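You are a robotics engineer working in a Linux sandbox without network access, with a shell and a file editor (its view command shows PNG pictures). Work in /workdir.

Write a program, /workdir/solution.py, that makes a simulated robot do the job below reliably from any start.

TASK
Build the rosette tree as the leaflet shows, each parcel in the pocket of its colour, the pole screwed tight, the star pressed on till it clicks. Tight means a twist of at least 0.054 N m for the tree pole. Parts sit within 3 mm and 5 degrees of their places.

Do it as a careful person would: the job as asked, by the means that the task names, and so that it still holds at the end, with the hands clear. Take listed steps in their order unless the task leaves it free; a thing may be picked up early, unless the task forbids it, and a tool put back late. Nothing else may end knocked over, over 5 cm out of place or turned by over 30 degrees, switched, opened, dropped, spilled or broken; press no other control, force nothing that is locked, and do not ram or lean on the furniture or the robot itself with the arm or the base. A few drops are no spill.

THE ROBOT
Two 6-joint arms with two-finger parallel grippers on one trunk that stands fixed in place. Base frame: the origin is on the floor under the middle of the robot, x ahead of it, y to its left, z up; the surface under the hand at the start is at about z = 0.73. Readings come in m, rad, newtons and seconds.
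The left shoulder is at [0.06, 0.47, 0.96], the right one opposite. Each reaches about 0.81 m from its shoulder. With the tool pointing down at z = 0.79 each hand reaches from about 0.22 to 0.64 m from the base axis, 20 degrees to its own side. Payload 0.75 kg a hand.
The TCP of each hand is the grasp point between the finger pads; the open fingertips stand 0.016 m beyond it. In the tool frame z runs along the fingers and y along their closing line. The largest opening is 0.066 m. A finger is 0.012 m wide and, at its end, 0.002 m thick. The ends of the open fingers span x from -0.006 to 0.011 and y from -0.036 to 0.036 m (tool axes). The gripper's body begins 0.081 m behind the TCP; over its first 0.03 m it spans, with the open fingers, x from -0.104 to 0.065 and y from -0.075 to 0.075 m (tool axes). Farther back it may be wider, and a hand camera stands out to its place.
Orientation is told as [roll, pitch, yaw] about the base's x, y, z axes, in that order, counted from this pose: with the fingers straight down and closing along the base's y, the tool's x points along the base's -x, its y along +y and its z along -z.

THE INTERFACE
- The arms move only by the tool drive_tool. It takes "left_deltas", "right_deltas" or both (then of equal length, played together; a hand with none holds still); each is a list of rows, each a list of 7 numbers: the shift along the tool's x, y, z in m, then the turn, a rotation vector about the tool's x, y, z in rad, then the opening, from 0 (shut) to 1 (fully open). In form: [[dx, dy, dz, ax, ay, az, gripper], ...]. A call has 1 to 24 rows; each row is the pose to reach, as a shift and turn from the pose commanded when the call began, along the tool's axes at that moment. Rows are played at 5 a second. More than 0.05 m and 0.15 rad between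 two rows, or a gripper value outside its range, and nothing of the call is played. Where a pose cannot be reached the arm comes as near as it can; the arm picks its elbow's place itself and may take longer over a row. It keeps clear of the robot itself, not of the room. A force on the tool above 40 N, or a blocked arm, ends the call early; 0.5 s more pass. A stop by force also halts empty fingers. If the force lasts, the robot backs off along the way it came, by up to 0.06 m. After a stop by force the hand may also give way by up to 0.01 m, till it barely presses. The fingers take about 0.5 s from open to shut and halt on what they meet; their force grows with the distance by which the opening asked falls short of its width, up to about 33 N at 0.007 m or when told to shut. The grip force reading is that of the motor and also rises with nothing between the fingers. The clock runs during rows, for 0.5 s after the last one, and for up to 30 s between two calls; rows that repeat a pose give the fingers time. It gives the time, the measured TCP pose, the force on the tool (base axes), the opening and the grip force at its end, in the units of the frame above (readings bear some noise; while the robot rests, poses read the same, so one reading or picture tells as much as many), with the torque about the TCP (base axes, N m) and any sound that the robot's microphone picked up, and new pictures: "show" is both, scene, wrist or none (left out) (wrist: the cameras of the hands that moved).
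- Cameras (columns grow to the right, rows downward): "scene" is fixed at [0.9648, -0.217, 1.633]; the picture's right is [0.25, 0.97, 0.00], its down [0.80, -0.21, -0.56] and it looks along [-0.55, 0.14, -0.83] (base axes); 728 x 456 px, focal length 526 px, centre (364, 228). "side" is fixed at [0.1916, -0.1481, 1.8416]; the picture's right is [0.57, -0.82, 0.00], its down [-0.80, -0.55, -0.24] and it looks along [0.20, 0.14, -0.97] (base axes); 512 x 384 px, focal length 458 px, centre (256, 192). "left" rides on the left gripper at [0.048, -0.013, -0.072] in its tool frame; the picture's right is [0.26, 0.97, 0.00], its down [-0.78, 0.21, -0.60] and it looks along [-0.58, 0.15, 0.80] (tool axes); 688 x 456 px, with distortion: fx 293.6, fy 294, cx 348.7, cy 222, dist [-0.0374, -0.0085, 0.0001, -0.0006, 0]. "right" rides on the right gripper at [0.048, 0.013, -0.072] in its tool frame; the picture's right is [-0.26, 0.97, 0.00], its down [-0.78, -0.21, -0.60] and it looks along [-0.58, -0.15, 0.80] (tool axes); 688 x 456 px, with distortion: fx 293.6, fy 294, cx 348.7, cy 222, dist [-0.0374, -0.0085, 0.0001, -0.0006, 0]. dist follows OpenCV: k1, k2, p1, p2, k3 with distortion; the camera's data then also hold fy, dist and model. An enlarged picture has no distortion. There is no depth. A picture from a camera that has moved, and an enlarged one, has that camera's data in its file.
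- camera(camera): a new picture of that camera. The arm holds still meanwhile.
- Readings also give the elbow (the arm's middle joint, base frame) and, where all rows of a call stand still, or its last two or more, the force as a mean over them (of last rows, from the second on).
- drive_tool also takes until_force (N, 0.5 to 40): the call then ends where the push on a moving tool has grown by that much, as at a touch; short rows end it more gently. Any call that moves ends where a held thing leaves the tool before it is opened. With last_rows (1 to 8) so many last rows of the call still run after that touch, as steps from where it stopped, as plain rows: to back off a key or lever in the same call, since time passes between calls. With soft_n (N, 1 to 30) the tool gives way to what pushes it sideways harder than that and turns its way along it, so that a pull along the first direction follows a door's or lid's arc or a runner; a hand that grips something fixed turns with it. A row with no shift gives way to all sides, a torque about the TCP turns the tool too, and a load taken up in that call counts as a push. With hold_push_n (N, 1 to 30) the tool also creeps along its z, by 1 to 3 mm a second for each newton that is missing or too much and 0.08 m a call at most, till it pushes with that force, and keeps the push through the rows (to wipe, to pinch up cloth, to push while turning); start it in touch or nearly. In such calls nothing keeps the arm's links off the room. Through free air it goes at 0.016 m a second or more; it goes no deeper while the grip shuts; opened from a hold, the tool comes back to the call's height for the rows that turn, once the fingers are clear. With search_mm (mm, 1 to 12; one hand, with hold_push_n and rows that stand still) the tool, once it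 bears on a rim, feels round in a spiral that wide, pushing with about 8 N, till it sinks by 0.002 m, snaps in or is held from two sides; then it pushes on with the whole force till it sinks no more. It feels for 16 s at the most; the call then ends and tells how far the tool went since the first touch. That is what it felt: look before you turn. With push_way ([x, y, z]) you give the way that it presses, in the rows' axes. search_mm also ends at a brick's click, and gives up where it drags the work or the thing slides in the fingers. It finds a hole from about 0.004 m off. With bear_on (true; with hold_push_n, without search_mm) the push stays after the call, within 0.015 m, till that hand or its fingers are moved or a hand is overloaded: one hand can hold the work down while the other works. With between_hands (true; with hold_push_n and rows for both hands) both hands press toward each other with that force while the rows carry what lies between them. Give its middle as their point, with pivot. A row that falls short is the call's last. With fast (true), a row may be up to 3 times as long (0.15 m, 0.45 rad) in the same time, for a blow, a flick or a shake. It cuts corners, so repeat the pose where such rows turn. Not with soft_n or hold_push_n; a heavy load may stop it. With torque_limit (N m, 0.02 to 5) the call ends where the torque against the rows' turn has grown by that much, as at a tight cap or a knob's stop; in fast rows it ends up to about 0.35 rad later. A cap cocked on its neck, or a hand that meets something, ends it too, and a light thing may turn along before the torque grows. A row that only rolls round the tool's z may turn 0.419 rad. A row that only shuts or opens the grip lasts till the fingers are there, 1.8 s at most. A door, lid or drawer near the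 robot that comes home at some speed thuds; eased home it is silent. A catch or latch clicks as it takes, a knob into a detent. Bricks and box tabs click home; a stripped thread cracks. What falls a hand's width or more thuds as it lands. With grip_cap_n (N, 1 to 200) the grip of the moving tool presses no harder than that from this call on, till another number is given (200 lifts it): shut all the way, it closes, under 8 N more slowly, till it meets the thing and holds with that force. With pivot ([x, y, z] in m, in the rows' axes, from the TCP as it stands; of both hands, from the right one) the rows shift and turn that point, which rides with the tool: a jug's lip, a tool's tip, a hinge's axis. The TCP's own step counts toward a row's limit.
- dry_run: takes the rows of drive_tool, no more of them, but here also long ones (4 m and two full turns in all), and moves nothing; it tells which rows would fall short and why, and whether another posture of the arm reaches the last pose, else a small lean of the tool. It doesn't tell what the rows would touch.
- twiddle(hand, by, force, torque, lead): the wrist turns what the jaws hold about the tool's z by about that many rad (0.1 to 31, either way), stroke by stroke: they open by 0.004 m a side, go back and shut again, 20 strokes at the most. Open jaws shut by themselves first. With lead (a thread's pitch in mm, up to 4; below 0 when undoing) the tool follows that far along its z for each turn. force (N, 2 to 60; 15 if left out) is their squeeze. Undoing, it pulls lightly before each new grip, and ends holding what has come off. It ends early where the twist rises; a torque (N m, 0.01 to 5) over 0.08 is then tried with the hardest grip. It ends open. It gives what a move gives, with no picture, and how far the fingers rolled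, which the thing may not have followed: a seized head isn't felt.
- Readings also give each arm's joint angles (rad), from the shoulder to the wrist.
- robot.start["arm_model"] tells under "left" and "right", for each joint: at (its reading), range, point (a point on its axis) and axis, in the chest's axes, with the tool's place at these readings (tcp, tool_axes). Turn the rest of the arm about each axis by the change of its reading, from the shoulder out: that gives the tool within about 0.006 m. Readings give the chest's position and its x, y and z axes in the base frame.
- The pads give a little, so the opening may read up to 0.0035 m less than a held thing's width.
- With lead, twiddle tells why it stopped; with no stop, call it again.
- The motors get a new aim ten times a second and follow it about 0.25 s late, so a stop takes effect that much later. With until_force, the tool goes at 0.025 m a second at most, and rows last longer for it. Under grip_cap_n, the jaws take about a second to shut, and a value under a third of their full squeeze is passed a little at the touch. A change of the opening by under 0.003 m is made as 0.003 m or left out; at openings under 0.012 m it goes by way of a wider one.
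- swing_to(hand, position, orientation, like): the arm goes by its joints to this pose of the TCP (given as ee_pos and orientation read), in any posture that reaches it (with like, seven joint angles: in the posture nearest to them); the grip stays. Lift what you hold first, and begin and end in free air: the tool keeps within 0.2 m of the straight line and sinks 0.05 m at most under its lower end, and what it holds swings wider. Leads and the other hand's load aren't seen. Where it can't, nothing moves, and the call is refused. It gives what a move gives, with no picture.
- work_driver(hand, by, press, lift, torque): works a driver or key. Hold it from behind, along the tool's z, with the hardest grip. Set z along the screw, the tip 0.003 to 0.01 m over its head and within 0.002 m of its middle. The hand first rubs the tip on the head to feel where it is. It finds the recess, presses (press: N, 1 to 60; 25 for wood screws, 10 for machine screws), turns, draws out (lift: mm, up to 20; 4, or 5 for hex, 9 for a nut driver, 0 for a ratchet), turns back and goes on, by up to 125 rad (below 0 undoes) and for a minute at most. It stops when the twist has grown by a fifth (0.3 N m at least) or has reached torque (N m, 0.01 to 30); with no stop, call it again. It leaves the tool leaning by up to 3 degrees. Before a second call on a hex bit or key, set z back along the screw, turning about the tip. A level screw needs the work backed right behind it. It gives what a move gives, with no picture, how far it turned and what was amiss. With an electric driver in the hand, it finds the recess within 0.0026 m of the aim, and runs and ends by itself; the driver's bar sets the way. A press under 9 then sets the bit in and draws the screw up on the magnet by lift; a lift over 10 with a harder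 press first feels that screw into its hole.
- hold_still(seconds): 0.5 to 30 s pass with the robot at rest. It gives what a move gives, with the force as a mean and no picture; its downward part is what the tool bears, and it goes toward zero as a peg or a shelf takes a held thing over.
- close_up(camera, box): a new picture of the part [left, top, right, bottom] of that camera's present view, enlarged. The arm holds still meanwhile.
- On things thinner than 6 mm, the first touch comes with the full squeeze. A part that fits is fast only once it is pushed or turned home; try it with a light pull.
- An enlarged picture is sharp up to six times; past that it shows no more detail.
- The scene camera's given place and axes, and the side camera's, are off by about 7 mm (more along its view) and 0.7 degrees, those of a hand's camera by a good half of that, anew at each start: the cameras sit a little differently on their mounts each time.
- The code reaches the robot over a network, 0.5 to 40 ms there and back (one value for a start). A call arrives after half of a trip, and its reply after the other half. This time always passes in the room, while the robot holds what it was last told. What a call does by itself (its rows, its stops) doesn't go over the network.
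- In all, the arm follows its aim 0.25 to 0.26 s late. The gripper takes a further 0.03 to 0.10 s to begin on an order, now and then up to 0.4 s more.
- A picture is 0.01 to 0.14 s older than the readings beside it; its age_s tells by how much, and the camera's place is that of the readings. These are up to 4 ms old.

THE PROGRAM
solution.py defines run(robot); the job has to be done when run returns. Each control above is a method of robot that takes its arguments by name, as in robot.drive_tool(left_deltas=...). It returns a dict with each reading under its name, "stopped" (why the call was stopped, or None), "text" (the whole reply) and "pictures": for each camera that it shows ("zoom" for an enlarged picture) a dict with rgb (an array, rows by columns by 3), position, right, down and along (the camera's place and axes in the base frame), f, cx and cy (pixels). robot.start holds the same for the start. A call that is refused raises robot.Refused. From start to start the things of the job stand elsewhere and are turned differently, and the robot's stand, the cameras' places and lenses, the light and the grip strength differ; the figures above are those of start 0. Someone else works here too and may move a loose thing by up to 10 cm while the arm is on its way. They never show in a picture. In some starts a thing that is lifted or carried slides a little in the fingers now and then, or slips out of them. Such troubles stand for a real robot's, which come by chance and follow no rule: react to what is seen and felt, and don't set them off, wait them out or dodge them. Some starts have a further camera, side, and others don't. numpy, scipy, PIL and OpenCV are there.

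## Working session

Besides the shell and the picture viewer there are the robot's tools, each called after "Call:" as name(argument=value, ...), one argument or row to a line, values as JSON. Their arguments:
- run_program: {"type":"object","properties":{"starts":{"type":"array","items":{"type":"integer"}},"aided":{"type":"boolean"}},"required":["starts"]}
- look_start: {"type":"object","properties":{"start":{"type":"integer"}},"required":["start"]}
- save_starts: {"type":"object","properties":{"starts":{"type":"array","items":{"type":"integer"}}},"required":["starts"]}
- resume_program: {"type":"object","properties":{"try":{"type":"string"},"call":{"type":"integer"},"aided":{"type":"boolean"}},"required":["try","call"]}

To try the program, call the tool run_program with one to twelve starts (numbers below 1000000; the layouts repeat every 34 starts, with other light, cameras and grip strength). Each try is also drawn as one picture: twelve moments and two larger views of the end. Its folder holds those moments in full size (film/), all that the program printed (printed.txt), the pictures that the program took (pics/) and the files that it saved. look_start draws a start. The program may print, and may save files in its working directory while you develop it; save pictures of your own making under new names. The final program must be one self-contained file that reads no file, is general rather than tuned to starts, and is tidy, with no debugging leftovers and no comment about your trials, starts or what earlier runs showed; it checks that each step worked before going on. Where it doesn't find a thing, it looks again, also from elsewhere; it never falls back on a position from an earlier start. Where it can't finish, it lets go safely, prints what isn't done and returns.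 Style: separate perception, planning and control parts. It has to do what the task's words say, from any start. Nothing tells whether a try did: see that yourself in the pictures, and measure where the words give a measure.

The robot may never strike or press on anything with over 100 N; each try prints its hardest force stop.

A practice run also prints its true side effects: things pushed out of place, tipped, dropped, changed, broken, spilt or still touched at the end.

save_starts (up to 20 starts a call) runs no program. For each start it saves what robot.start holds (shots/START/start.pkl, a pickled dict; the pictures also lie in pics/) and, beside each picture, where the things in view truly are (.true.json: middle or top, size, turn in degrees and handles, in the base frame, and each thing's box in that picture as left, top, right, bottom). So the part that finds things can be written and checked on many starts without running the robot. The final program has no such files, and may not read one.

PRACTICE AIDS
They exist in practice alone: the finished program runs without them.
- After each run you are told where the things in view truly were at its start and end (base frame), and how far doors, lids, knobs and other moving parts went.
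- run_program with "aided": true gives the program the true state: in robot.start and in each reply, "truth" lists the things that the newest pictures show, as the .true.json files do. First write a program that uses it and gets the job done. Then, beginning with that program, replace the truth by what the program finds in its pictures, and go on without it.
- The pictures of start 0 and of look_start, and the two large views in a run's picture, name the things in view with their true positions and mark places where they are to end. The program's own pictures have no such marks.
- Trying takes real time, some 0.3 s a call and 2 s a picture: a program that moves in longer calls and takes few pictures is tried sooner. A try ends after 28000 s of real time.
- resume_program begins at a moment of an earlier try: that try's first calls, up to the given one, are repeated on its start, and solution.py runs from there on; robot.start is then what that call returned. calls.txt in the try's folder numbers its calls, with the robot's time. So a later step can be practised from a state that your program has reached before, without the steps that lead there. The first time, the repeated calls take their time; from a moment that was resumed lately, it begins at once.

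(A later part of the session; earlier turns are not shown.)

```bash
cd /workdir && cat src/42_parts.py src/45_finder.py
```

```text
# =============================================================================================
# The parts and where they are believed to be
# =============================================================================================

def block(half_x, half_y, low, high, corner=0):
    """A box with rounded upright edges, from millimetres: its middle, half sizes and corner radius."""
    return Pose(None, [0, 0, (low + high) / 2000]), np.array([half_x, half_y, (high - low) / 2]) / 1000, corner / 1000


def drum(radius, low, high):
    return block(radius, radius, low, high, radius)


def turned_rests(rotation, height, period):
    return [(rot_z(a) @ rotation, height) for a in np.arange(0, period - 0.01, np.pi / 12)]


class Grasp:
    """The tool's pose in a part's frame, with a point between the pads on the part's axis.

    Lengths are given in millimetres. The closing fingers turn a `skew` away, which leaves the grasp
    `firm`. A grasp that is not `exact` only serves to shift a part.
    """

    def __init__(self, cost, width, lean, pad, height, turn=Pose(), skew=0, exact=True):
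        R = tool_axes(0, lean)
        self.pose = Pose(rot_z(skew)) @ turn @ Pose(R, (UP * height - R @ [pad[0], 1, pad[1]]) / 1000)
        self.cost, self.width, self.lean = cost + 5 * abs(skew), width * (1 + 0.7 * abs(skew)) / 1000, lean
        self.firm = Grasp(cost, width, lean, pad, height) if skew else self
        self.exact = exact and not skew


LEAN_COSTS = {0.92: 0, 0.78: 0, 0.65: 0.3, 1.05: 0.5, 1.25: 1, 1.5: 1, 0.5: 0.5, 0.3: 0.5, 0.1: 0.7,
              -0.15: 1, -0.45: 2, -0.7: 3, -0.85: 3}


def tip_grasps(depth):
    return [Grasp(cost, 22, lean, (3.5 + 3 * math.sin(lean), 12.3), -depth) for lean, cost in LEAN_COSTS.items()]


class Part:
    """A loose part, with the pose in which it is believed to be and how far that may be off.

    middle:   the point on its axis that is seen as its middle from above
    rests:    its usual ways to lie on a level surface, each a rotation and the height of the middle
    falls:    its further ways to lie after a fall
    wobble:   how far it may tilt from those
    turns:    in how many ways round its axis it looks the same
    blocks:   the room that it takes
    height:   by how much it makes the tree grow
    tip:      the point that meets its seat, or the pole, first
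    squeeze:  the grip that it bears, in newtons
    slimmest: the least opening of fingers that hold it
    sight:    the radius round the fingertips that a close picture of it takes in
    strides:  how far ahead of it the hand goes, step by step, between two looks as it enters the pole
    entered:  how deep the pole has to be in it before it can be slid down
    shows_tilt: whether the holding hand's camera can tell how it has tipped between the fingers
    sure:     the share of its outline that a close picture has to show
    tinted:   the share of its surface that has to show its colour there
    tippings: the angles by which it may have tipped over its foot's edge
    """

    wobble, turns, size, sight, shows_tilt, sure, falls, tippings = 0.004, 24, "", 0.02, True, 0.52, [], [0.3]
    strides, entered, slimmest, tinted = (0.003, 0.0055, 0.008), 0.0048, 0.013, 0.1

    def __init__(self, colour):
        self.colour, self.name = colour, f"{self.size} {colour} {self.kind}".strip()
        self.pose, self.spread, self.placed = None, None, False

    @property
    def centre(self):
        return self.pose.apply([0, 0, self.middle])

    @property
    def tip(self):
        return -self.height * UP

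    @property
    def coloured(self):
        """The shape by whose colour it stands out."""
        return self.solid

    def gripped(self, width, phase=None):
        """Its shape between fingers at some width; with its pleats, if it has any and their phase is given."""
        return self.solid

    def blocks_at(self, pose):
        return [(pose, shape) for shape in self.blocks]

    def alike(self, pose):
        return [pose @ Pose(rot_z(2 * np.pi * k / self.turns)) for k in range(self.turns)]

    def tipped(self, pose):
        return [pose @ Pose().turned(rot_exp(angle * np.cross(UP, way)), self.tip + self.radius * way)
                for angle in self.tippings for way in map(level, np.arange(8) * np.pi / 4)]


class Parcel(Part):
    kind, solid, blocks, turns, sure = "parcel", PARCEL, [block(13, 13, -24, 0)], 4, 0.62
    radius, middle, height, squeeze, sight = 0.013, -0.012, 0.024, 8, 0.028
    rests, falls = turned_rests(np.eye(3), 0.012, np.pi / 2), turned_rests(rot_y(np.pi / 2), 0.013, 2 * np.pi)
    grasps = [Grasp(cost + more, 26, lean, (4, pad), -depth, skew=skew)
              for lean, cost in {0.35: 0, 0.6: 0.3, 0.1: 0.5, 0.8: 1, 0.95: 1.5, 1.2: 2, -0.25: 1.5, -0.55: 3}.items()
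              for pad, depth, more in [(10, 6, 0), (10, 2, 1), (17, 9, 3)]
              for skew in (0, -0.15, 0.15, -0.3, 0.3, -0.5, 0.5)]
    grasps += [Grasp(7, 37, lean, (4, 10), -6, Pose(rot_z(np.pi / 4))) for lean in (0.35, 0.6, 0.7, 0.8, 0.95, 1.2)]


class Pole(Part):
    kind, solid, blocks, wobble, shows_tilt = "pole", POLE, [drum(5, -236.5, 0)], 0.04, False
    radius, middle, height, squeeze, sight = 0.005, -0.22, POLE_LENGTH, 15, 0.13
    falls = turned_rests(rot_y(np.pi / 2), 0.005, 2 * np.pi)
    rests, tip, tippings, slimmest = [(np.eye(3), 0.017)], -(POLE_LENGTH + STUD_LENGTH) * UP, [0.04, 0.08], 0.004
    grasps = [Grasp(cost + more, 14, lean, (3.5, pad), -depth)
              for lean, cost in [(1.4, 0), (1.2, 1)] for pad, depth, more in [(6, 105, 0), (6, 60, 1), (12, 105, 8)]]
    twin_grasps = [[Grasp(cost, 14, lean, (3.5, pad), -depth)
                    for lean, pad, cost in [(1.4, 6, 0), (1.75, 7, 1), (1.6, 11, 3), (1.8, 11, 3)]]
                   for depth in (25, 105)]


class Sleeve(Part):
    """A part that may go onto the pole either way up."""

    def alike(self, pose):
        ends = [pose, pose @ Pose().turned(rot_y(np.pi), UP * self.middle)]
        return [turned for end in ends if end.R[2, 2] > -0.7 for turned in Part.alike(self, end)]


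class Trunk(Sleeve):
    kind, solid, blocks = "trunk", TRUNK, [drum(13, -50, 0)]
    radius, middle, height, squeeze, sight = 0.013, -0.025, 0.05, 14, 0.045
    rests, falls = [(np.eye(3), 0.025)], turned_rests(rot_y(np.pi / 2), 0.013, 2 * np.pi)
    grasps = [Grasp(cost, 26, lean, (3.5, 8), -10) for lean, cost in LEAN_COSTS.items()]


class Bead(Sleeve):
    kind, solid, blocks = "bead", BEAD, [drum(11, -10, 0)]
    radius, middle, height, squeeze = 0.010, -0.005, 0.01, 18
    rests, falls = [(np.eye(3), 0.005)], turned_rests(rot_y(np.pi / 2), 0.011, np.pi)
    grasps = tip_grasps(4.5)


class Rosette(Part):
    kind, middle, height, squeeze, shows_tilt = "rosette", -0.017, 0.015, 1, False
    grasps, strides, entered = tip_grasps(5.8), (0.003,), 0.0105

    def __init__(self, rank):
        radius, foot = 68 - 7.2 * rank, 24 - 0.6 * rank
        colour, self.sure, self.tinted = [("green", 0.38, 0.1), ("cream", 0.29, 0.35)][rank % 2]
        self.pleats = radius, 24.6 - 0.75 * rank, 27 - 3 * rank // 2
        self.size = ["giant", "huge", "large", "medium", "small", "little", "tiny"][rank]
        self.solid, self.blocks = rosette_solid(radius, foot), [drum(11, -15, 0), drum(radius, -foot, -11)]
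        self.radius, self.rests = radius / 1000, [(np.eye(3), foot / 1000 + self.middle)]
        super().__init__(colour)

    @property
    def coloured(self):
        radius, foot, _ = self.pleats
        return Solid(lathe([(radius, -foot), (radius, 5.4 - foot)], ["card"]))

    def gripped(self, width, phase=None):
        solid = self.solid if phase is None else pleated_solid(*self.pleats, phase)
        return solid.squashed(np.interp(width, [0.015, 0.018, 0.021], [0.75, 0.905, 0.95]))


class Star(Part):
    kind, solid, turns, wobble, tip, coloured = "star", STAR, 2, 0.1, np.zeros(3), Solid(STAR.lofts[1])
    blocks = [drum(10, 0, 16), block(4, 15, 6, 28), block(4, 8, 28, 52)]
    radius, middle, height, squeeze, sight = 0.013, 0.008, 0.0135, 14, 0.042
    rests, falls = turned_rests(rot_y(np.pi / 2 + 0.14), 0.0108, 2 * np.pi), turned_rests(np.eye(3), 0.008, np.pi)
    grasps = [Grasp(cost + more + abs(spin), 29, lean, (3, 9), height,
                    Pose().turned(rot_exp([spin, 0, 0]), UP * 0.027), exact=not spin)
              for lean, cost in {1.4: 0, 1.57: 0.3, 1.15: 1, -1.4: 1, -1.57: 1.3, -1.15: 2}.items()
              for height, more in [(14, 0), (19, 0.5)] for spin in (0, 0.8 * np.pi, -0.8 * np.pi)]


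class Scene:
    """The workplace: the mat's corners, the leaflet, base, cup and small posts, and the parts in order.

    `refuted` lists the places at which a close look did not find a part.
    """

    def __init__(self):
        self.mat = self.leaflet = self.base = self.cup = None
        self.posts, self.refuted, self.pole = [], [], Pole("wood")
        self.parts = [Parcel(colour) for colour in ("blue", "red") * 2] + [self.pole, Trunk("brown")]
        for rank in range(7):
            self.parts += [Rosette(rank), Bead("red") if rank < 6 else Star("gold")]

    @property
    def mat_top(self):
        return self.base.p[2] - BASE_HEIGHT

    def loose(self):
        return [part for part in self.parts if not part.placed]

    def due(self):
        """The loose parts that are like the one to be placed next."""
        wanted = self.parts[len(self.parts) - len(self.loose())]
        return [part for part in self.loose() if part.name == wanted.name]

    def move_base(self, pose):
        """Corrects the base's pose, and with it those of all that has been put on it."""
        for part in self.parts:
            if part.placed:
                part.pose = pose @ self.base.inverse() @ part.pose
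        self.base = pose

    def beyond_mat(self, point):
        """How far a point lies outside the mat, and the way out across the nearest edge."""
        outside = np.r_[self.mat[0] - point[:2], point[:2] - self.mat[1]]
        return outside.max(), level([np.pi, -np.pi / 2, 0, np.pi / 2][outside.argmax()])

    def resting_poses(self, part, xy, rests):
        """The poses in which a part can rest at a place, flat or leaning on the mat's edge, with their spreads."""
        (beyond, out), step, slack = self.beyond_mat(xy), MAT - TABLE, 0.004
        floor = BASE_HEIGHT * (np.abs(self.base.inverse().apply([*xy, MAT])[:2]).max() < 0.06)
        tilts = np.linspace(1.0, math.asin(min(0.8, step / (2 * part.radius))), 100)
        for rotation, height in rests:
            ways = [(floor, 0.0)] * int(beyond < slack) + [(-step, 0.0)] * int(beyond > part.radius - slack)
            overhangs = step / np.tan(tilts) - part.radius * np.cos(tilts) + height * np.sin(tilts)
            if -slack < beyond < overhangs[-1] + slack:
                leaning = np.interp(beyond + slack * np.array([-1, 0, 1]), np.maximum.accumulate(overhangs), tilts)
                ways += [(part.radius * math.sin(tilt) - step, tilt) for tilt in leaning]
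            for foot, tilt in ways:
                R, wobble = rot_exp(np.cross(UP, out) * tilt) @ rotation, part.wobble + tilt ** 2 / 2
                yield (Pose(R, np.r_[xy, self.mat_top + foot + height * math.cos(tilt)] - R[:, 2] * part.middle),
                       [0.006, 0.006, 0.003, wobble, wobble, 0.3])

    def cocked_poses(self, part):
        """The poses, with their spreads, in which a part may have stuck on the pole's top."""
        top, tilts = self.pole.pose, [0 * UP] + [angle * level(k * np.pi / 4) for angle in (0.2, 0.4) for k in range(8)]
        return [(top @ Pose(rot_exp(tilt), -depth * UP) @ Pose(None, -part.tip), [0.004] * 3 + [0.1] * 3)
                for tilt in tilts for depth in (0.007, 0.003, 0.011)]

    def rival_poses(self, part):
        """Other poses, with their spreads, that a part may have about its believed place."""
        if self.pole.placed and np.linalg.norm(part.pose.apply(part.tip) - self.pole.pose.p) < 0.018:
            return self.cocked_poses(part)
        spread = np.maximum(part.spread, [0.003] * 3 + [0.06] * 3)
        rivals = [(pose, spread) for pose in [part.pose, *part.tipped(part.pose)]]
        rivals += self.resting_poses(part, part.centre[:2], part.rests + part.falls)
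        return [(pose.shifted(rise * UP), spread) for pose, spread in rivals for rise in (0, -0.005, 0.005)]

    def seat(self, part):
        """The pose in which a part that is due belongs. The far pockets are filled first, while the way is free."""
        if part.kind == "parcel":
            pockets = [self.base @ Pose(None, floor + UP * part.height)
                       for colour, floor in POCKETS if colour == part.colour]
            filled = sum(other.placed for other in self.parts if other.name == part.name)
            return sorted(pockets, key=lambda pocket: -pocket.p[0])[filled]
        grown = sum(other.height for other in self.parts[self.parts.index(self.pole) + 1:] if other.placed)
        height = {"pole": POLE_LENGTH, "star": POLE_LENGTH - part.height}.get(part.kind, grown + part.height)
        return self.base @ Pose(None, UP * height)

    def doubts(self, place):
        """How often a close look has not found a part at about some place."""
        return sum(np.linalg.norm(place[:2] - refuted) <= 0.015 for refuted in self.refuted)

    def screens(self):
        """The tall things that hide others."""
        return [(LEAFLET, self.leaflet)] + [(part.solid, part.pose) for part in self.parts if part.placed]

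    def others(self, but=None):
        """All the parts that may hide one of them."""
        return [(part.solid, part.pose) for part in self.parts if part.pose and part is not but]

    def ground(self):
        """The table, the mat and the deck on which the robot's arms stand, as blocks with their frames."""
        half = (self.mat[1] - self.mat[0]) * 500
        return [(Pose(None, [0.6, 0, self.mat_top + TABLE - MAT]), block(1000, 1500, -200, 0)),
                (Pose(None, np.r_[self.mat.mean(0), self.mat_top]), block(*half, -200, 0)),
                (Pose(None, [-0.11, 0, 0.845]), block(300, 1000, -300, 0))]

    def tree(self):
        """The base in its fence and what has been put on it."""
        return [(self.base, block(*size)) for size in [(60, 60, -30, 0), (70, 28, -30, -10), (28, 70, -30, -10)]] + [
            shape for part in self.parts if part.placed for shape in part.blocks_at(part.pose)]

    def things(self, but=None):
        """All else that stands on the table."""
        fixed = [(self.leaflet @ Pose(None, [0.05, 0, 0]), block(50, 218, 0, 335))]
        fixed += [(post, drum(4, -20, 0)) for post in self.posts] + [(self.cup, drum(15, -32, 0))] * bool(self.cup)
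        lying = [part for part in self.loose() if part.pose and part is not but]
        return fixed + [shape for part in lying for shape in part.blocks_at(part.pose)]
# =============================================================================================
# Perception: finding things
# =============================================================================================

def find_leaflet(points):
    """The pose of the middle of the leaflet's foot, from the many features on its sloping face."""
    points = points[(points[:, 2] > MAT + 0.05) & (points[:, 0] > 0.5) & (points[:, 0] < 0.95)]
    if len(points) < 30:
        raise Trouble("the leaflet is not in sight")
    trios = points[np.random.default_rng(0).integers(len(points), size=(200, 3))]
    normals = unit(np.cross(trios[:, 1] - trios[:, 0], trios[:, 2] - trios[:, 0]) + 1e-12)
    near = np.abs(points @ normals.T - (trios[:, 0] * normals).sum(1)) < 0.003
    face = points[near[:, near.sum(0).argmax()]]
    middle = face.mean(0)
    behind = np.linalg.svd(face - middle, full_matrices=False)[2][2]
    behind *= -np.sign(behind[2])
    across = unit(np.cross(UP, behind))
    upward = np.cross(behind, across)
    middle += across * np.percentile((face - middle) @ across, [0.5, 99.5]).mean()
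    return Pose(np.c_[behind, across, upward], middle - upward * (middle[2] - MAT) / upward[2])


class Finder:
    """Finds things in a set of wide pictures: by colour on maps first, then by their edges."""

    ORDER = ["parcel", "rosette", "star", "trunk", "bead", "pole"]

    def __init__(self, scene, views, casts, count):
        """`count` tells how many surveys there have been before this one."""
        self.scene, self.layers, self.screens = scene, [], scene.screens()
        self.thorough, self.rng = count > 0, np.random.default_rng(count)
        for view in views:
            logarithm = np.log(view.rgb[::4, ::4][clear_share(view)[::4, ::4] > 0] + 6.0) - casts[view.side]
            grey = casts[view.side] + np.percentile(logarithm.mean(1), 70)
            self.layers.append((view, clear_share(view, self.screens), grey))
        self.lowest, self.low, self.high = (TopView(self.layers, height) for height in (0.737, 0.746, 0.758))
        self.open = (self.lowest.seen & self.high.seen).astype(np.uint8)

    def views_of(self, point, count=4):
        """The views that show a point best."""
        def merit(layer):
            view, clear, _ = layer
            share = sample(clear, view.project(point)[None, None])[0, 0] / 255
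            in_front = in_sight(view, point[None], [*view.screens, *self.screens], 30)[0]
            return max(share, 0.2 * in_front) / np.linalg.norm(point - view.pose.p)
        return [layer[0] for layer in sorted(self.layers, key=merit)[::-1][:count] if merit(layer) > 0]

    def strike_out(self, solid, pose, margin=3):
        """Keeps further finds away from the place of a known thing."""
        outline = cv2.convexHull(TopView.cell(pose.apply(solid.quads.reshape(-1, 3)))[:, ::-1].astype(np.int32))
        cv2.fillConvexPoly(self.open, outline, 0)
        cv2.polylines(self.open, [outline], True, 0, 2 * margin)

    def peaks(self, score, least, count=12):
        """The highest scores, with their places, where nothing has been found yet."""
        score = np.where(self.open, score, 0)
        for _ in range(count):
            cell = np.unravel_index(score.argmax(), score.shape)
            if score[cell] < least:
                break
            yield score[cell], TopView.place(cell)
            cv2.circle(score, (int(cell[1]), int(cell[0])), 12, 0, -1)

    def find_mat(self):
        """The corners of the rectangle that holds most grey and least wood."""
        grey = 1 - 2 * np.clip(self.low.share("wood") + self.low.share("brown"), 0, 1)
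        grey = np.where(self.low.seen & (self.low.light > -0.45), grey, 0)
        ends = [(200, 450), (300, 900)]
        for axis in (1, 0, 1):
            running = np.cumsum(np.take(grey, range(*ends[1 - axis]), 1 - axis).sum(1 - axis))
            last = (running - np.minimum.accumulate(running)).argmax()
            ends[axis] = running[:last].argmin(), last
        return TopView.place(np.array(ends).T + 0.5)

    def find_base(self):
        """The base's pose, turned so that its pockets' colours are those of POCKETS."""
        shares = {colour: self.high.share(colour) for colour in ("brown", "red", "blue")}
        for _, xy in self.peaks(cv2.blur(np.maximum.reduce(list(shares.values())), (120, 120)), 0.4):
            guesses = [(Pose(R, np.r_[xy, height]), [0.006] * 3 + [0.02, 0.02, 0.3])
                       for R, height in turned_rests(rot_z(-np.pi / 4), MAT + BASE_HEIGHT, np.pi / 2)]
            fit = best_fit(BASE, self.views_of(guesses[0][0].p, 6), guesses, 0.01)
            if fit.support > 0.5:
                def agreement(pose):
                    return sum(mean_within(shares[colour], 8)[tuple(TopView.cell(pose.apply(place)))]
                               for colour, place in POCKETS)
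                return max((fit.pose @ Pose(rot_z(a)) for a in (0, np.pi / 2)), key=agreement)
        raise Trouble("the base is not in sight")

    def likeness(self, part):
        """A map of how much each cell looks like the middle of a part, and the least that counts."""
        size = part.radius * 1000
        if part.kind == "rosette":
            green = self.low.share("green")
            if part.colour == "green":
                return mean_within(green, size - 2, 14) - mean_within(green, size + 8, size + 2), 0.45
            spokes = [top.spokes(size - 4, 15) - top.spokes(size + 3, size - 3) / 2 for top in (self.low, self.lowest)]
            return np.maximum(*spokes) + self.high.holes() - mean_within(green, size), 0.35
        tint, inner, outer, least = {"parcel": (part.colour, 15, 22, 0.25), "star": ("gold", 7, 14, 0.3),
                                     "trunk": ("brown", 12, 28, 0.4), "bead": ("red", 11, 16, 0.2),
                                     "pole": ("wood", 13, 22, 0.3)}[part.kind]
        shares = [top.share(tint) for top in (self.low, self.lowest if part.kind == "bead" else self.high)]
        if part.kind == "parcel":
            shares = map(closed, shares)
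        return np.maximum(*(mean_within(s, inner) - mean_within(s, outer + 6, outer) for s in shares)), least

    def has_size(self, rosette, xy):
        """Whether the rim of a rosette at some place fits this one best among those of its colour."""
        rivals = [part for part in self.scene.parts if (part.kind, part.colour) == (rosette.kind, rosette.colour)]
        return rosette is max(rivals, key=lambda part: self.low.rim(xy, part.radius) + self.lowest.rim(xy, part.radius))

    def fit(self, part, guesses, reach):
        views = self.views_of(guesses[0][0].apply(part.solid.middle))
        return best_fit(part.solid, views, guesses, reach, self.screens)

    def fit_resting(self, part, xy):
        """Fits a part at a place as it usually lies, or as fallen over where that is clearly better."""
        fit = self.fit(part, list(self.scene.resting_poses(part, xy, part.rests)), 0.008)
        if self.thorough and part.falls and fit.support < part.sure + 0.1:
            fit = clearly_better(fit, self.fit(part, list(self.scene.resting_poses(part, xy, part.falls)), 0.008), 0.15)
        return fit

    def polish(self, part, fit):
        """Tries a fit again from poses round about it, and with the part on each of its other sides."""
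        corners = part.solid.quads.reshape(-1, 3)
        middle, size = (corners.min(0) + corners.max(0)) / 2, np.ptp(corners, axis=0)
        sides = [Pose().turned(R, middle) for R in Rotation.create_group("O").as_matrix()]
        if part.kind == "pole":
            starts = [fit.pose @ side.shifted(shift * UP) for side in (Pose(), Pose().turned(rot_y(np.pi), middle))
                      for shift in np.arange(-0.05, 0.05, 0.002)]
            ends = [Fit(POLE_ENDS, fit.views, start, [0.002] * 3 + [0.01] * 3).refine() for start in starts]
            return self.fit(part, [(max(ends, key=lambda end: end.support).pose, [0.001] * 3 + [0.01] * 3)], 0)
        for _ in range(3):
            changes = [Pose(None, 0.1 * size * shift).turned(rot_exp(0.15 * turn), middle)
                       for shift, turn in self.rng.normal(size=(60, 2, 3))]
            guesses = [(fit.pose @ change, fit.spread) for change in changes + sides * (part.kind == "parcel")]
            fit = clearly_better(fit, self.fit(part, guesses, 0.004), 0)
        return fit

    def fit_fallen(self, part):
        """Fits a part that may lean or lie on other things, wherever its colour is not accounted for; or gives None."""
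        scene, shape, rotations = self.scene, part.coloured, [R for R, _ in part.rests + part.falls]
        known = [(other.solid, other.pose) for other in scene.parts if other.pose and other.colour == part.colour]
        top = max([scene.base.p[2], *(other.pose.p[2] for other in scene.parts[5:] if other.placed)]) + 0.06
        hull = Hull(self.layers, part.colour, known + [(BASE, scene.base)] * (part.colour == "brown"), top)
        room, rated = Room(scene.ground() + scene.tree() + scene.things()), []
        for score, poses in itertools.islice(hull.likely_poses(shape, rotations, room, self.rng), 6):
            place = poses[0].apply(shape.middle)
            tilts, rises = self.rng.normal(0, [0.25, 0.25, 0.1], (200, 3)), self.rng.uniform(-0.012, 0.004, 200)
            poses[40:] = [Pose(rot_exp(tilt) @ R, place + rise * UP) @ Pose(None, -shape.middle)
                          for tilt, rise, R in zip(tilts, rises, self.rng.choice(rotations, 200))]
            fit = self.fit(part, [(pose, [0.005] * 3 + [0.15] * 3) for pose in poses], 0.006)
            if room.distances(fit.pose.apply(part.solid.quads.reshape(-1, 3)) - 0.012 * UP).min() < 0:
                rated.append((fit.support * score * 0.7 ** scene.doubts(fit.pose.apply([0, 0, part.middle])), fit))
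        merit, fit = max(rated, key=lambda pair: pair[0], default=(0, None))
        return self.polish(part, fit) if merit > 0.05 else None

    def accept(self, part, fit):
        part.pose, part.spread = fit.pose, fit.spread
        self.strike_out(part.solid, part.pose)

    def seek(self, part):
        """Takes the first clear fit at a likely place, else a clear one anywhere, else the least doubtful one."""
        doubtful = []
        for likeness, xy in self.peaks(*self.likeness(part)):
            if part.kind == "rosette" and not self.has_size(part, xy):
                continue
            fit, doubts = self.fit_resting(part, xy), self.scene.doubts(xy)
            if not sample(self.open, TopView.cell(fit.pose.apply([0, 0, part.middle]))[None, None, ::-1]).any():
                continue
            if fit.support > part.sure and not doubts:
                return self.accept(part, fit)
            if fit.support > (1 if doubts else 0.55) * part.sure:
                astray = max(0, self.scene.beyond_mat(xy)[0] - 0.1)
                doubtful.append((likeness * fit.support * 0.7 ** doubts / (1 + 10 * astray), fit))
        fallen = self.thorough and self.fit_fallen(part)
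        if fallen and fallen.support > part.sure:
            self.accept(part, fallen)
        elif doubtful:
            self.accept(part, max(doubtful, key=lambda pair: pair[0])[1])

    def find_parts(self, parts):
        """Confirms the parts that have a pose, unless their place is out of sight, and seeks the others."""
        for part in self.scene.parts:
            if part.placed:
                self.strike_out(part.solid, part.pose)
            elif part in parts and part.pose and len(self.views_of(part.centre)) > 1:
                fit, part.pose = self.fit(part, [(part.pose, part.spread)], 0.004), None
                if fit.support > 0.8 * part.sure:
                    self.accept(part, fit)
        for kind in self.ORDER:
            for part in parts:
                if part.kind == kind and not part.pose:
                    self.seek(part)
            self.strike_out(BASE, self.scene.base, 10)
        pole = self.scene.pole
        if pole in parts and pole.pose and pole.pose.R[2, 2] > 0.95:
            self.scene.cup = Pose(None, np.r_[pole.centre[:2], self.scene.mat_top + 0.032])

    def find_posts(self):
        """The poses of small wooden pegs that stand on the mat."""
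        wood, posts = self.low.share("wood"), []
        for _, xy in self.peaks(mean_within(wood, 4) - 2 * mean_within(wood, 12, 7), 0.15):
            guess = Pose(None, np.r_[xy, self.scene.mat_top + 0.009])
            fit = best_fit(POST, self.views_of(guess.p), [(guess, [0.005] * 3 + [0.004] * 3)], 0.006, self.screens)
            posts += [fit.pose] * int(fit.support > 0.6)
        return posts
```

```bash
cd /workdir && cat src/55_choose.py src/60_crew.py
```

```text
# =============================================================================================
# Planning: which hand takes and puts a part, and how
# =============================================================================================

Run = collections.namedtuple("Run", "cost arm grasp opening poses joints")
Run.__doc__ = "A way for the tool through some poses that has been found reachable and free."
Errand = collections.namedtuple("Errand", "cost part take spot")
Errand.__doc__ = "A part to take, and the pose to put it down in, or None if it goes to its seat."

HOVER, BACK_OFF, WIDE_GAP, NARROW_GAP = 0.06, 0.055, 0.014, 0.008


def cheapest(options):
    return min(filter(None, options), key=lambda option: option.cost, default=None)


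def backed_off(tool, distance=BACK_OFF):
    return tool.shifted(-distance * tool.R[:, 2])


def best_run(arm, grasp, candidates, near, apart, gap=WIDE_GAP):
    """The best of some lists of poses. The hand may graze the blocks `near`; those `apart` only at a high cost."""
    rated = [Run(posture_cost(arm.links, joints), arm, grasp, grasp.width + gap, poses, joints)
             for poses in candidates for joints in joint_runs(arm.links, poses)]
    figure, near, apart, best = Figure(arm, grasp.width + gap), Room(near), Room(apart), None
    for run in sorted(rated, key=lambda run: run.cost):
        if run.cost >= min(20, best.cost if best else np.inf):
            break
        least = 0.02
        for balls in map(figure.at, run.joints[::-1]):
            least = min(least, apart.clearance(balls))
            if least < -0.006 or near.clearance(balls) < -0.0025:
                break
        else:
            closeness = ((0.02 - least) / 0.012) ** 4 + 4000 * max(0, 0.001 - least)
            best = cheapest([best, run._replace(cost=run.cost + closeness)])
    return best


class Planner:
    RELAY_COST, HARD = 4, 12

    def __init__(self, scene, arms):
        self.scene, self.arms = scene, arms

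    def room(self, arm, more=()):
        """All that an arm has to keep clear of."""
        scene, other = self.scene, arm.mate
        load = other.part.blocks_at(other.pose @ other.hold) if other.part else []
        return Room([*scene.ground(), *scene.tree(), *scene.things(), *arm_blocks(other, other.q), *load, *more])

    def take(self, arm, part, grasp, lying):
        """The best way to a part that lies, or is to lie, in some pose: from above, or from behind if it towers."""
        scene, tools = self.scene, [pose @ grasp.pose for pose in part.alike(lying)]
        if part.kind in ("pole", "star") and lying.R[2, 2] > 0.7:
            candidates = [[backed_off(tool), tool.shifted(UP * HOVER), tool] for tool in tools]
        else:
            candidates = [[tool.shifted(UP * HOVER * share) for share in (1, 0.35, 0)] for tool in tools]
        corners = lying.apply(part.solid.quads.reshape(-1, 3))
        afloat = np.clip(Room(scene.ground()).distances(corners).min(), -0.01, 0.003)
        near = [(frame.shifted(afloat * UP), shape) for frame, shape in scene.ground()] + part.blocks_at(lying)
        apart = scene.tree() + scene.things(part)
        best, least = None, grasp.cost + 2 * max(0, arm.tries.count(grasp) - 1)
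        for gap, cost in [(WIDE_GAP, least), (NARROW_GAP, least + 2)]:
            if not best or best.cost > cost + 3:
                run = best_run(arm, grasp, candidates, near, apart, gap)
                best = cheapest([best, run and run._replace(cost=run.cost + cost)])
        return best

    def put(self, arm, part, grasp, hold):
        """The best way to bring a part to its seat and to leave it; `hold` is its pose in the tool's frame."""
        scene, seat = self.scene, self.scene.seat(part)
        if part.kind == "pole":
            return self.stroke(arm, grasp, hold)
        rise = 0.04 if part.kind == "parcel" else scene.pole.pose.p[2] - seat.p[2] + part.height + 0.025
        candidates = [[tool.shifted(seat.R[:, 2] * rise * share) for share in (1, 0.6, 0.3, 0)] + [backed_off(tool)]
                      for tool in (pose @ hold.inverse() for pose in part.alike(seat))]
        return best_run(arm, grasp, candidates, scene.ground() + scene.tree(), scene.things(part))

    def arcs(self, hold, count):
        """All clockwise series of so many tool poses round the standing pole."""
        pole = self.scene.pole
        tools = [pose @ hold.inverse() for pose in pole.alike(self.scene.seat(pole))][::-1] * 2
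        return [tools[k:k + count] for k in range(pole.turns)]

    def stroke(self, arm, grasp, hold):
        """The longest good turn of one hand round the standing pole."""
        scene = self.scene
        for count in range(7, 2, -1):
            candidates = [[arc[0].shifted(UP * 0.04), *arc] for arc in self.arcs(hold, count)]
            run = best_run(arm, grasp, candidates, scene.ground(), scene.tree() + scene.things(scene.pole))
            if run and run.cost < 15 - 1.5 * count:
                return run._replace(cost=run.cost + 1.5 * (7 - count))

    def twin_stroke(self):
        """The runs for a short turn of both hands at once round the standing pole; none if there is no room for it."""
        scene, pairs = self.scene, []

        def short_stroke(arm, grasp, count):
            arcs = self.arcs(grasp.pose.inverse(), count)
            candidates = [[backed_off(arc[0]), *arc, backed_off(arc[-1])] for arc in arcs]
            run = best_run(arm, grasp, candidates, scene.ground(), apart)
            return run and run._replace(cost=run.cost + grasp.cost + 5 * (3 - count))

        for arms, levels in itertools.product(*map(itertools.permutations, (self.arms, scene.pole.twin_grasps))):
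            runs, apart = [], scene.tree() + scene.things(scene.pole)
            for arm, grasps in zip(arms, levels):
                if run := cheapest(short_stroke(arm, grasp, count) for grasp in grasps for count in (3, 2)):
                    runs, apart = runs + [run], apart + [shape for q in run.joints for shape in arm_blocks(arm, q)]
            pairs += [runs] * (len(runs) == 2)
        return min(pairs, key=lambda runs: runs[0].cost + runs[1].cost, default=[])

    def seating_costs(self, part):
        """What it costs to seat a part, for each arm and grasp with which that can be done."""
        return {(arm, grasp): run.cost for arm in self.arms for grasp in part.grasps
                if grasp.exact and (run := self.put(arm, part, grasp, grasp.pose.inverse()))}

    def direct(self, part, lying, costs):
        """The best way to take a part so that it can go straight to its seat."""
        best = None
        for (arm, grasp), cost in sorted(costs.items(), key=lambda item: item[1] + item[0][1].cost):
            if not best or cost + grasp.cost < best.cost:
                take = self.take(arm, part, grasp, lying)
                best = cheapest([best, take and Errand(take.cost + cost, part, take, None)])
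        return best

    def spots(self, part):
        """Poses in which a part can lie on free mat before the tree, those with most room first."""
        scene = self.scene
        low, high = scene.mat + np.array([[1], [-1]]) * (0.03 if part.kind == "rosette" else 0.05)
        grid = np.mgrid[low[0]:high[0]:0.015, low[1]:high[1]:0.015].reshape(2, -1).T
        grid = grid[(grid[:, 0] < scene.base.p[0]) & (np.linalg.norm(grid - scene.base.p[:2], axis=1) > 0.13)]
        points = np.c_[grid, np.full(len(grid), scene.mat_top + 0.004)]
        size = np.linalg.norm(part.solid.quads - [0, 0, part.middle], axis=2).max()
        spare = Room(scene.tree() + scene.things(part)).distances(points).min(0) - size
        while spare.max(initial=0) > 0.004:
            point = points[np.minimum(spare, 0.04).argmax()]
            spare[np.linalg.norm(points - point, axis=1) < 0.04] = 0
            yield from (Pose(R, point + UP * (height - 0.004) - R[:, 2] * part.middle)
                        for R, height in part.rests[::4])

    def relay(self, part, costs, limit=np.inf):
        """The best way to shift a part to a spot from which it can be taken for its seat."""
        takes = [self.take(arm, part, grasp, part.pose) for arm in self.arms for grasp in part.grasps]
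        takes, best = sorted(filter(None, takes), key=lambda run: run.cost)[:5], None
        for count, spot in enumerate(self.spots(part) if takes and costs else ()):
            if limit < self.RELAY_COST + takes[0].cost + min(costs.values()) + count / 8:
                break
            onward = self.direct(part, spot, costs)
            for take in takes if onward else ():
                cost = self.RELAY_COST + take.cost + onward.cost
                down = cost < limit and self.take(take.arm, part, take.grasp.firm, spot)
                if down and cost + down.cost - down.grasp.cost < limit:
                    limit = cost + down.cost - down.grasp.cost
                    best = Errand(limit, part, take, spot)
        return best

    def errand(self, wanted):
        """The best errand that brings on a part like the wanted one, or None."""
        parts = [part for part in self.scene.loose() if part.name == wanted.name and part.pose]
        costs = self.seating_costs(wanted)
        best = cheapest(self.direct(part, part.pose, costs) for part in parts)
        for part in parts if wanted.kind != "pole" else ():
            if not best or best.cost > 2 * self.RELAY_COST:
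                best = cheapest([best, self.relay(part, costs, best.cost if best else np.inf)])
        return best

    def clearing(self, wanted, limit):
        """An errand that shifts a part out of the wanted one's way, if the two together cost less than a limit."""
        others = [part for part in self.scene.loose() if part.pose and part is not wanted and part.kind != "pole"]
        for part in sorted(others, key=lambda part: np.linalg.norm(part.centre - wanted.centre))[:4]:
            pose, part.pose = part.pose, None
            freed, part.pose = self.errand(wanted), pose
            costs = {(arm, grasp): 0 for arm in self.arms for grasp in part.grasps if grasp.exact}
            if freed and (errand := self.relay(part, costs, limit - freed.cost)):
                return errand

    def next_errand(self):
        """The best errand for the part that is due, or one that first makes room for it, or None."""
        due = [part for part in self.scene.due() if part.pose]
        errand = self.errand(self.scene.due()[0])
        if errand and errand.cost < self.HARD:
            return errand
        return next(filter(None, (self.clearing(part, errand.cost if errand else np.inf) for part in due)), errand)

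    def rescue(self):
        """An errand that shifts a part now which the growing tree would put out of reach, or None."""
        loose = self.scene.loose()
        poses, hard = [part.pose for part in loose], []
        for wanted in loose:
            errand = self.errand(wanted)
            part = errand.part if errand else next(part for part in self.scene.loose() if part.name == wanted.name)
            if part.pose and part.kind != "pole" and (not errand or errand.cost > self.HARD):
                hard.append((part, self.seating_costs(part), errand.cost - self.RELAY_COST if errand else np.inf))
            part.pose, part.placed = self.scene.seat(part), True
        for part, pose in zip(loose, poses):
            part.pose, part.placed = pose, False
        return next(filter(None, (self.relay(*case) for case in hard)), None)
# =============================================================================================
# Control: getting about, looking, taking and letting go
# =============================================================================================

class Crew:
    """Both arms in the scene. `taken` is the run by which the last part was picked up."""

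    def __init__(self, robot):
        self.arms = {side: Arm(robot, side) for side in ("left", "right")}
        self.arms["left"].mate, self.arms["right"].mate = self.arms["right"], self.arms["left"]
        self.scene = Scene()
        self.planner = Planner(self.scene, list(self.arms.values()))
        self.casts, self.surveys, self.taken = {}, 0, None

    @property
    def holder(self):
        return next((arm for arm in self.arms.values() if arm.part), None)

    def travel(self, arm, goal):
        """Swings to some joint angles by a free route; a load is kept well over the table."""
        if goal is None:
            raise Trouble(f"a pose is out of the {arm.side} arm's reach")
        brink = self.scene.mat[0, 0] + 0.08 if arm.part else -np.inf
        for stop in route(Figure(arm, arm.width, loaded=True), self.planner.room(arm), arm.q, goal, brink):
            start = arm.q
            count = int(np.abs((stop - start) * [1, 1, 1, 0.5, 0.5, 0.3]).max()) + 1
            for k in range(1, count + 1):
                arm.swing(start + (stop - start) * k / count)

    def park(self, arm):
        parked = posture(arm, *PARKED)
        if np.abs(arm.q - parked).max() > 0.1:
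            self.travel(arm, parked)

    def watch(self, arm, stops, point, radius):
        """Close pictures of a place from each of some postures."""
        views = []
        for q in stops:
            self.travel(arm, q)
            views.append(arm.look(point, radius))
            arm.visits.append(arm.pose.p)
        return views

    # ----- surveys

    def first_survey(self):
        """Looks the table over, calibrates the arms from the pictures and finds everything."""
        scene, views = self.scene, []
        self.surveys += 1
        for arm in self.arms.values():
            arm.swing(posture(arm, *PARKED))
        for arm in self.arms.values():
            for q in survey_postures(arm, self.surveys - 1):
                arm.swing(q)
                views.append(arm.look())
            arm.swing(posture(arm, *PARKED))
        scene.leaflet = find_leaflet(calibrate(self.arms, views))
        self.casts = {side: colour_cast([view for view in views if view.side == side]) for side in self.arms}
        finder = Finder(scene, views, self.casts, self.surveys - 1)
        scene.mat, scene.base = finder.find_mat(), finder.find_base()
        finder.find_parts(scene.parts)
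        scene.posts = finder.find_posts()

    def survey(self, parts):
        """Looks the table over again for some parts."""
        views = []
        self.surveys += 1
        for arm in self.arms.values():
            self.park(arm)
        for arm in self.arms.values():
            arm.grip(FULL_OPENING)
            for q in survey_postures(arm, self.surveys - 1):
                if self.planner.room(arm).clearance(Figure(arm, arm.width).at(q)) > 0.02:
                    self.travel(arm, q)
                    views.append(arm.look())
            self.park(arm)
        Finder(self.scene, views, self.casts, self.surveys - 1).find_parts(parts)

    # ----- taking and letting go

    def check_lying(self, part, views, reach):
        """Brings a lying part's pose up to date from close pictures."""
        screens = [*self.scene.others(part), (BASE, self.scene.base)]
        fit = gauge_lying(part, views, self.scene.rival_poses(part), reach, screens)
        if fit.support < part.sure or tinted_share(part, fit, self.casts) < part.tinted:
            self.scene.refuted.append(part.centre[:2])
            part.pose = None
            raise Missing(f"the {part.name} is not where it was seen")
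        part.pose, part.spread = min(part.alike(fit.pose), key=lambda pose: pose.gap(part.pose)[1]), fit.spread

    def check_held(self, arm, radius=0.02):
        """Brings the held part's pose in the hand up to date; gives the picture."""
        part = arm.part
        view = arm.look(arm.pose.apply(PADS), max(radius, part.sight))
        fit = gauge_held(part, view, arm.pose @ arm.hold, self.scene.others(part))
        if fit.support < 0.9 * part.sure:
            raise Askew(f"the {part.name} does not sit well in the hand")
        arm.hold = arm.pose.inverse() @ fit.pose
        return view

    def take(self, part, run):
        """Picks a part up, looking at it closely on the way."""
        arm, grasp, way_in = run.arm, run.grasp.pose, run.poses[0].p - run.poses[-1].p
        part.pose = planned = run.poses[-1] @ grasp.inverse()

        def confirm(views, reach, slack):
            self.check_lying(part, views, reach)
            shift, turn = planned.gap(part.pose)
            if shift > slack or turn > 0.25:
                raise Trouble(f"the {part.name} has shifted")

        arm.tries.append(run.grasp)
        self.park(arm.mate)
        arm.grip(run.opening)
        tools = poses_around(run.poses[0], (0, 20, 40), (-35, 0, 35), (-20, 0, 20))
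        targets, seen_at = [(part.solid, planned)], run.poses[-1].apply(PADS)
        room, screens = self.planner.room(arm), self.scene.others(part)
        stops = vantages(arm, room, tools, run.joints[0], targets, screens, run.poses[-1])
        views = self.watch(arm, stops, seen_at, part.sight + 0.015)
        confirm(views, 0.01, 0.008)
        self.travel(arm, arm.links.inverse((part.pose @ grasp).shifted(way_in), arm.q))
        arm.line((part.pose @ grasp).shifted(way_in / 5), pace=0.6)
        arm.nudge((part.pose @ grasp).shifted(way_in / 10))
        confirm(views + [arm.look(seen_at, part.sight + 0.004)], 0.004, 0.012)
        arm.home_in(part.pose @ grasp, lead=way_in / 20, tolerance=0.001)
        arm.relax()
        miss = arm.pose.inverse() @ part.pose @ grasp
        if np.linalg.norm(miss.p) > 0.007:
            raise Trouble(f"the fingers do not get round the {part.name}")
        self.taken = run._replace(poses=[(part.pose @ grasp).shifted(way_in), part.pose @ grasp])
        arm.grip(run.grasp.width + 0.006, rows=2)
        arm.grip(0, rows=7, grip_cap_n=part.squeeze)
        arm.part, arm.hold, part.pose = part, Pose(miss.R, miss.p * [1, 0, 1]) @ run.grasp.firm.pose.inverse(), None
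        arm.check_load()
        arm.line(arm.pose.shifted(UP * HOVER), pace=0.6)

    def let_go(self, arm, opening, way_out):
        """Opens the fingers and draws them off; gives a close picture of the part left behind."""
        part, seen_at = arm.part, arm.pose.apply(PADS)
        arm.relax()
        part.pose, arm.part = arm.pose @ arm.hold, None
        arm.grip(opening, rows=4)
        arm.line(arm.pose.shifted(way_out), pace=0.6)
        return arm.look(seen_at, part.sight + 0.01)

    def put_down(self, arm, spot=None):
        """Lays the held part on a spot, on free mat, or else where it came from, however it has slid in the hand."""
        part = arm.part
        spots = [spot] if spot else itertools.islice(self.planner.spots(part), 40 * (part.kind != "pole"))
        run = cheapest(self.planner.take(arm, part, self.taken.grasp.firm, spot) for spot in spots) or self.taken
        tool = run.poses[-1]
        lying, points = tool @ run.grasp.firm.pose.inverse(), part.solid.quads.reshape(-1, 3)
        self.travel(arm, arm.links.inverse(tool.shifted(HOVER * UP), run.joints[-1]))
        with contextlib.suppress(Askew):
            self.check_held(arm)
        held = tool @ arm.hold
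        drop = lying.apply(points)[:, 2].min() - held.apply(points)[:, 2].min()
        tool = tool.shifted(np.r_[(lying.apply(part.tip) - held.apply(part.tip))[:2], drop])
        arm.line(tool.shifted(0.01 * UP), pace=0.6)
        arm.home_in(tool.shifted(0.001 * UP), tolerance=0.0015)
        view = self.let_go(arm, run.opening, run.poses[0].p - run.poses[-1].p)
        part.pose, part.spread = lying, [0.006, 0.006, 0.003, part.wobble, part.wobble, 0.3]
        self.check_lying(part, [view], 0.01)

    def get_clear(self, arm):
        """Draws a hand back from whatever it is close to. What is well on the pole is let go."""
        part, pole = arm.part, self.scene.pole
        if part and pole.placed:
            x, y, z = pole.pose.inverse().apply((arm.pose @ arm.hold).apply(part.tip))
            if z < -0.018 and math.hypot(x, y) < 0.01:
                arm.part = None
        if self.planner.room(arm).clearance(Figure(arm, arm.width, loaded=True).at(arm.q)) < 0.01:
            if arm.opening == 0 and not arm.part:
                arm.grip(min(arm.width + WIDE_GAP, FULL_OPENING))
            with contextlib.suppress(Trouble):
                arm.line(arm.pose.shifted(0.03 * UP) if arm.part else backed_off(arm.pose), pace=0.5)
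```

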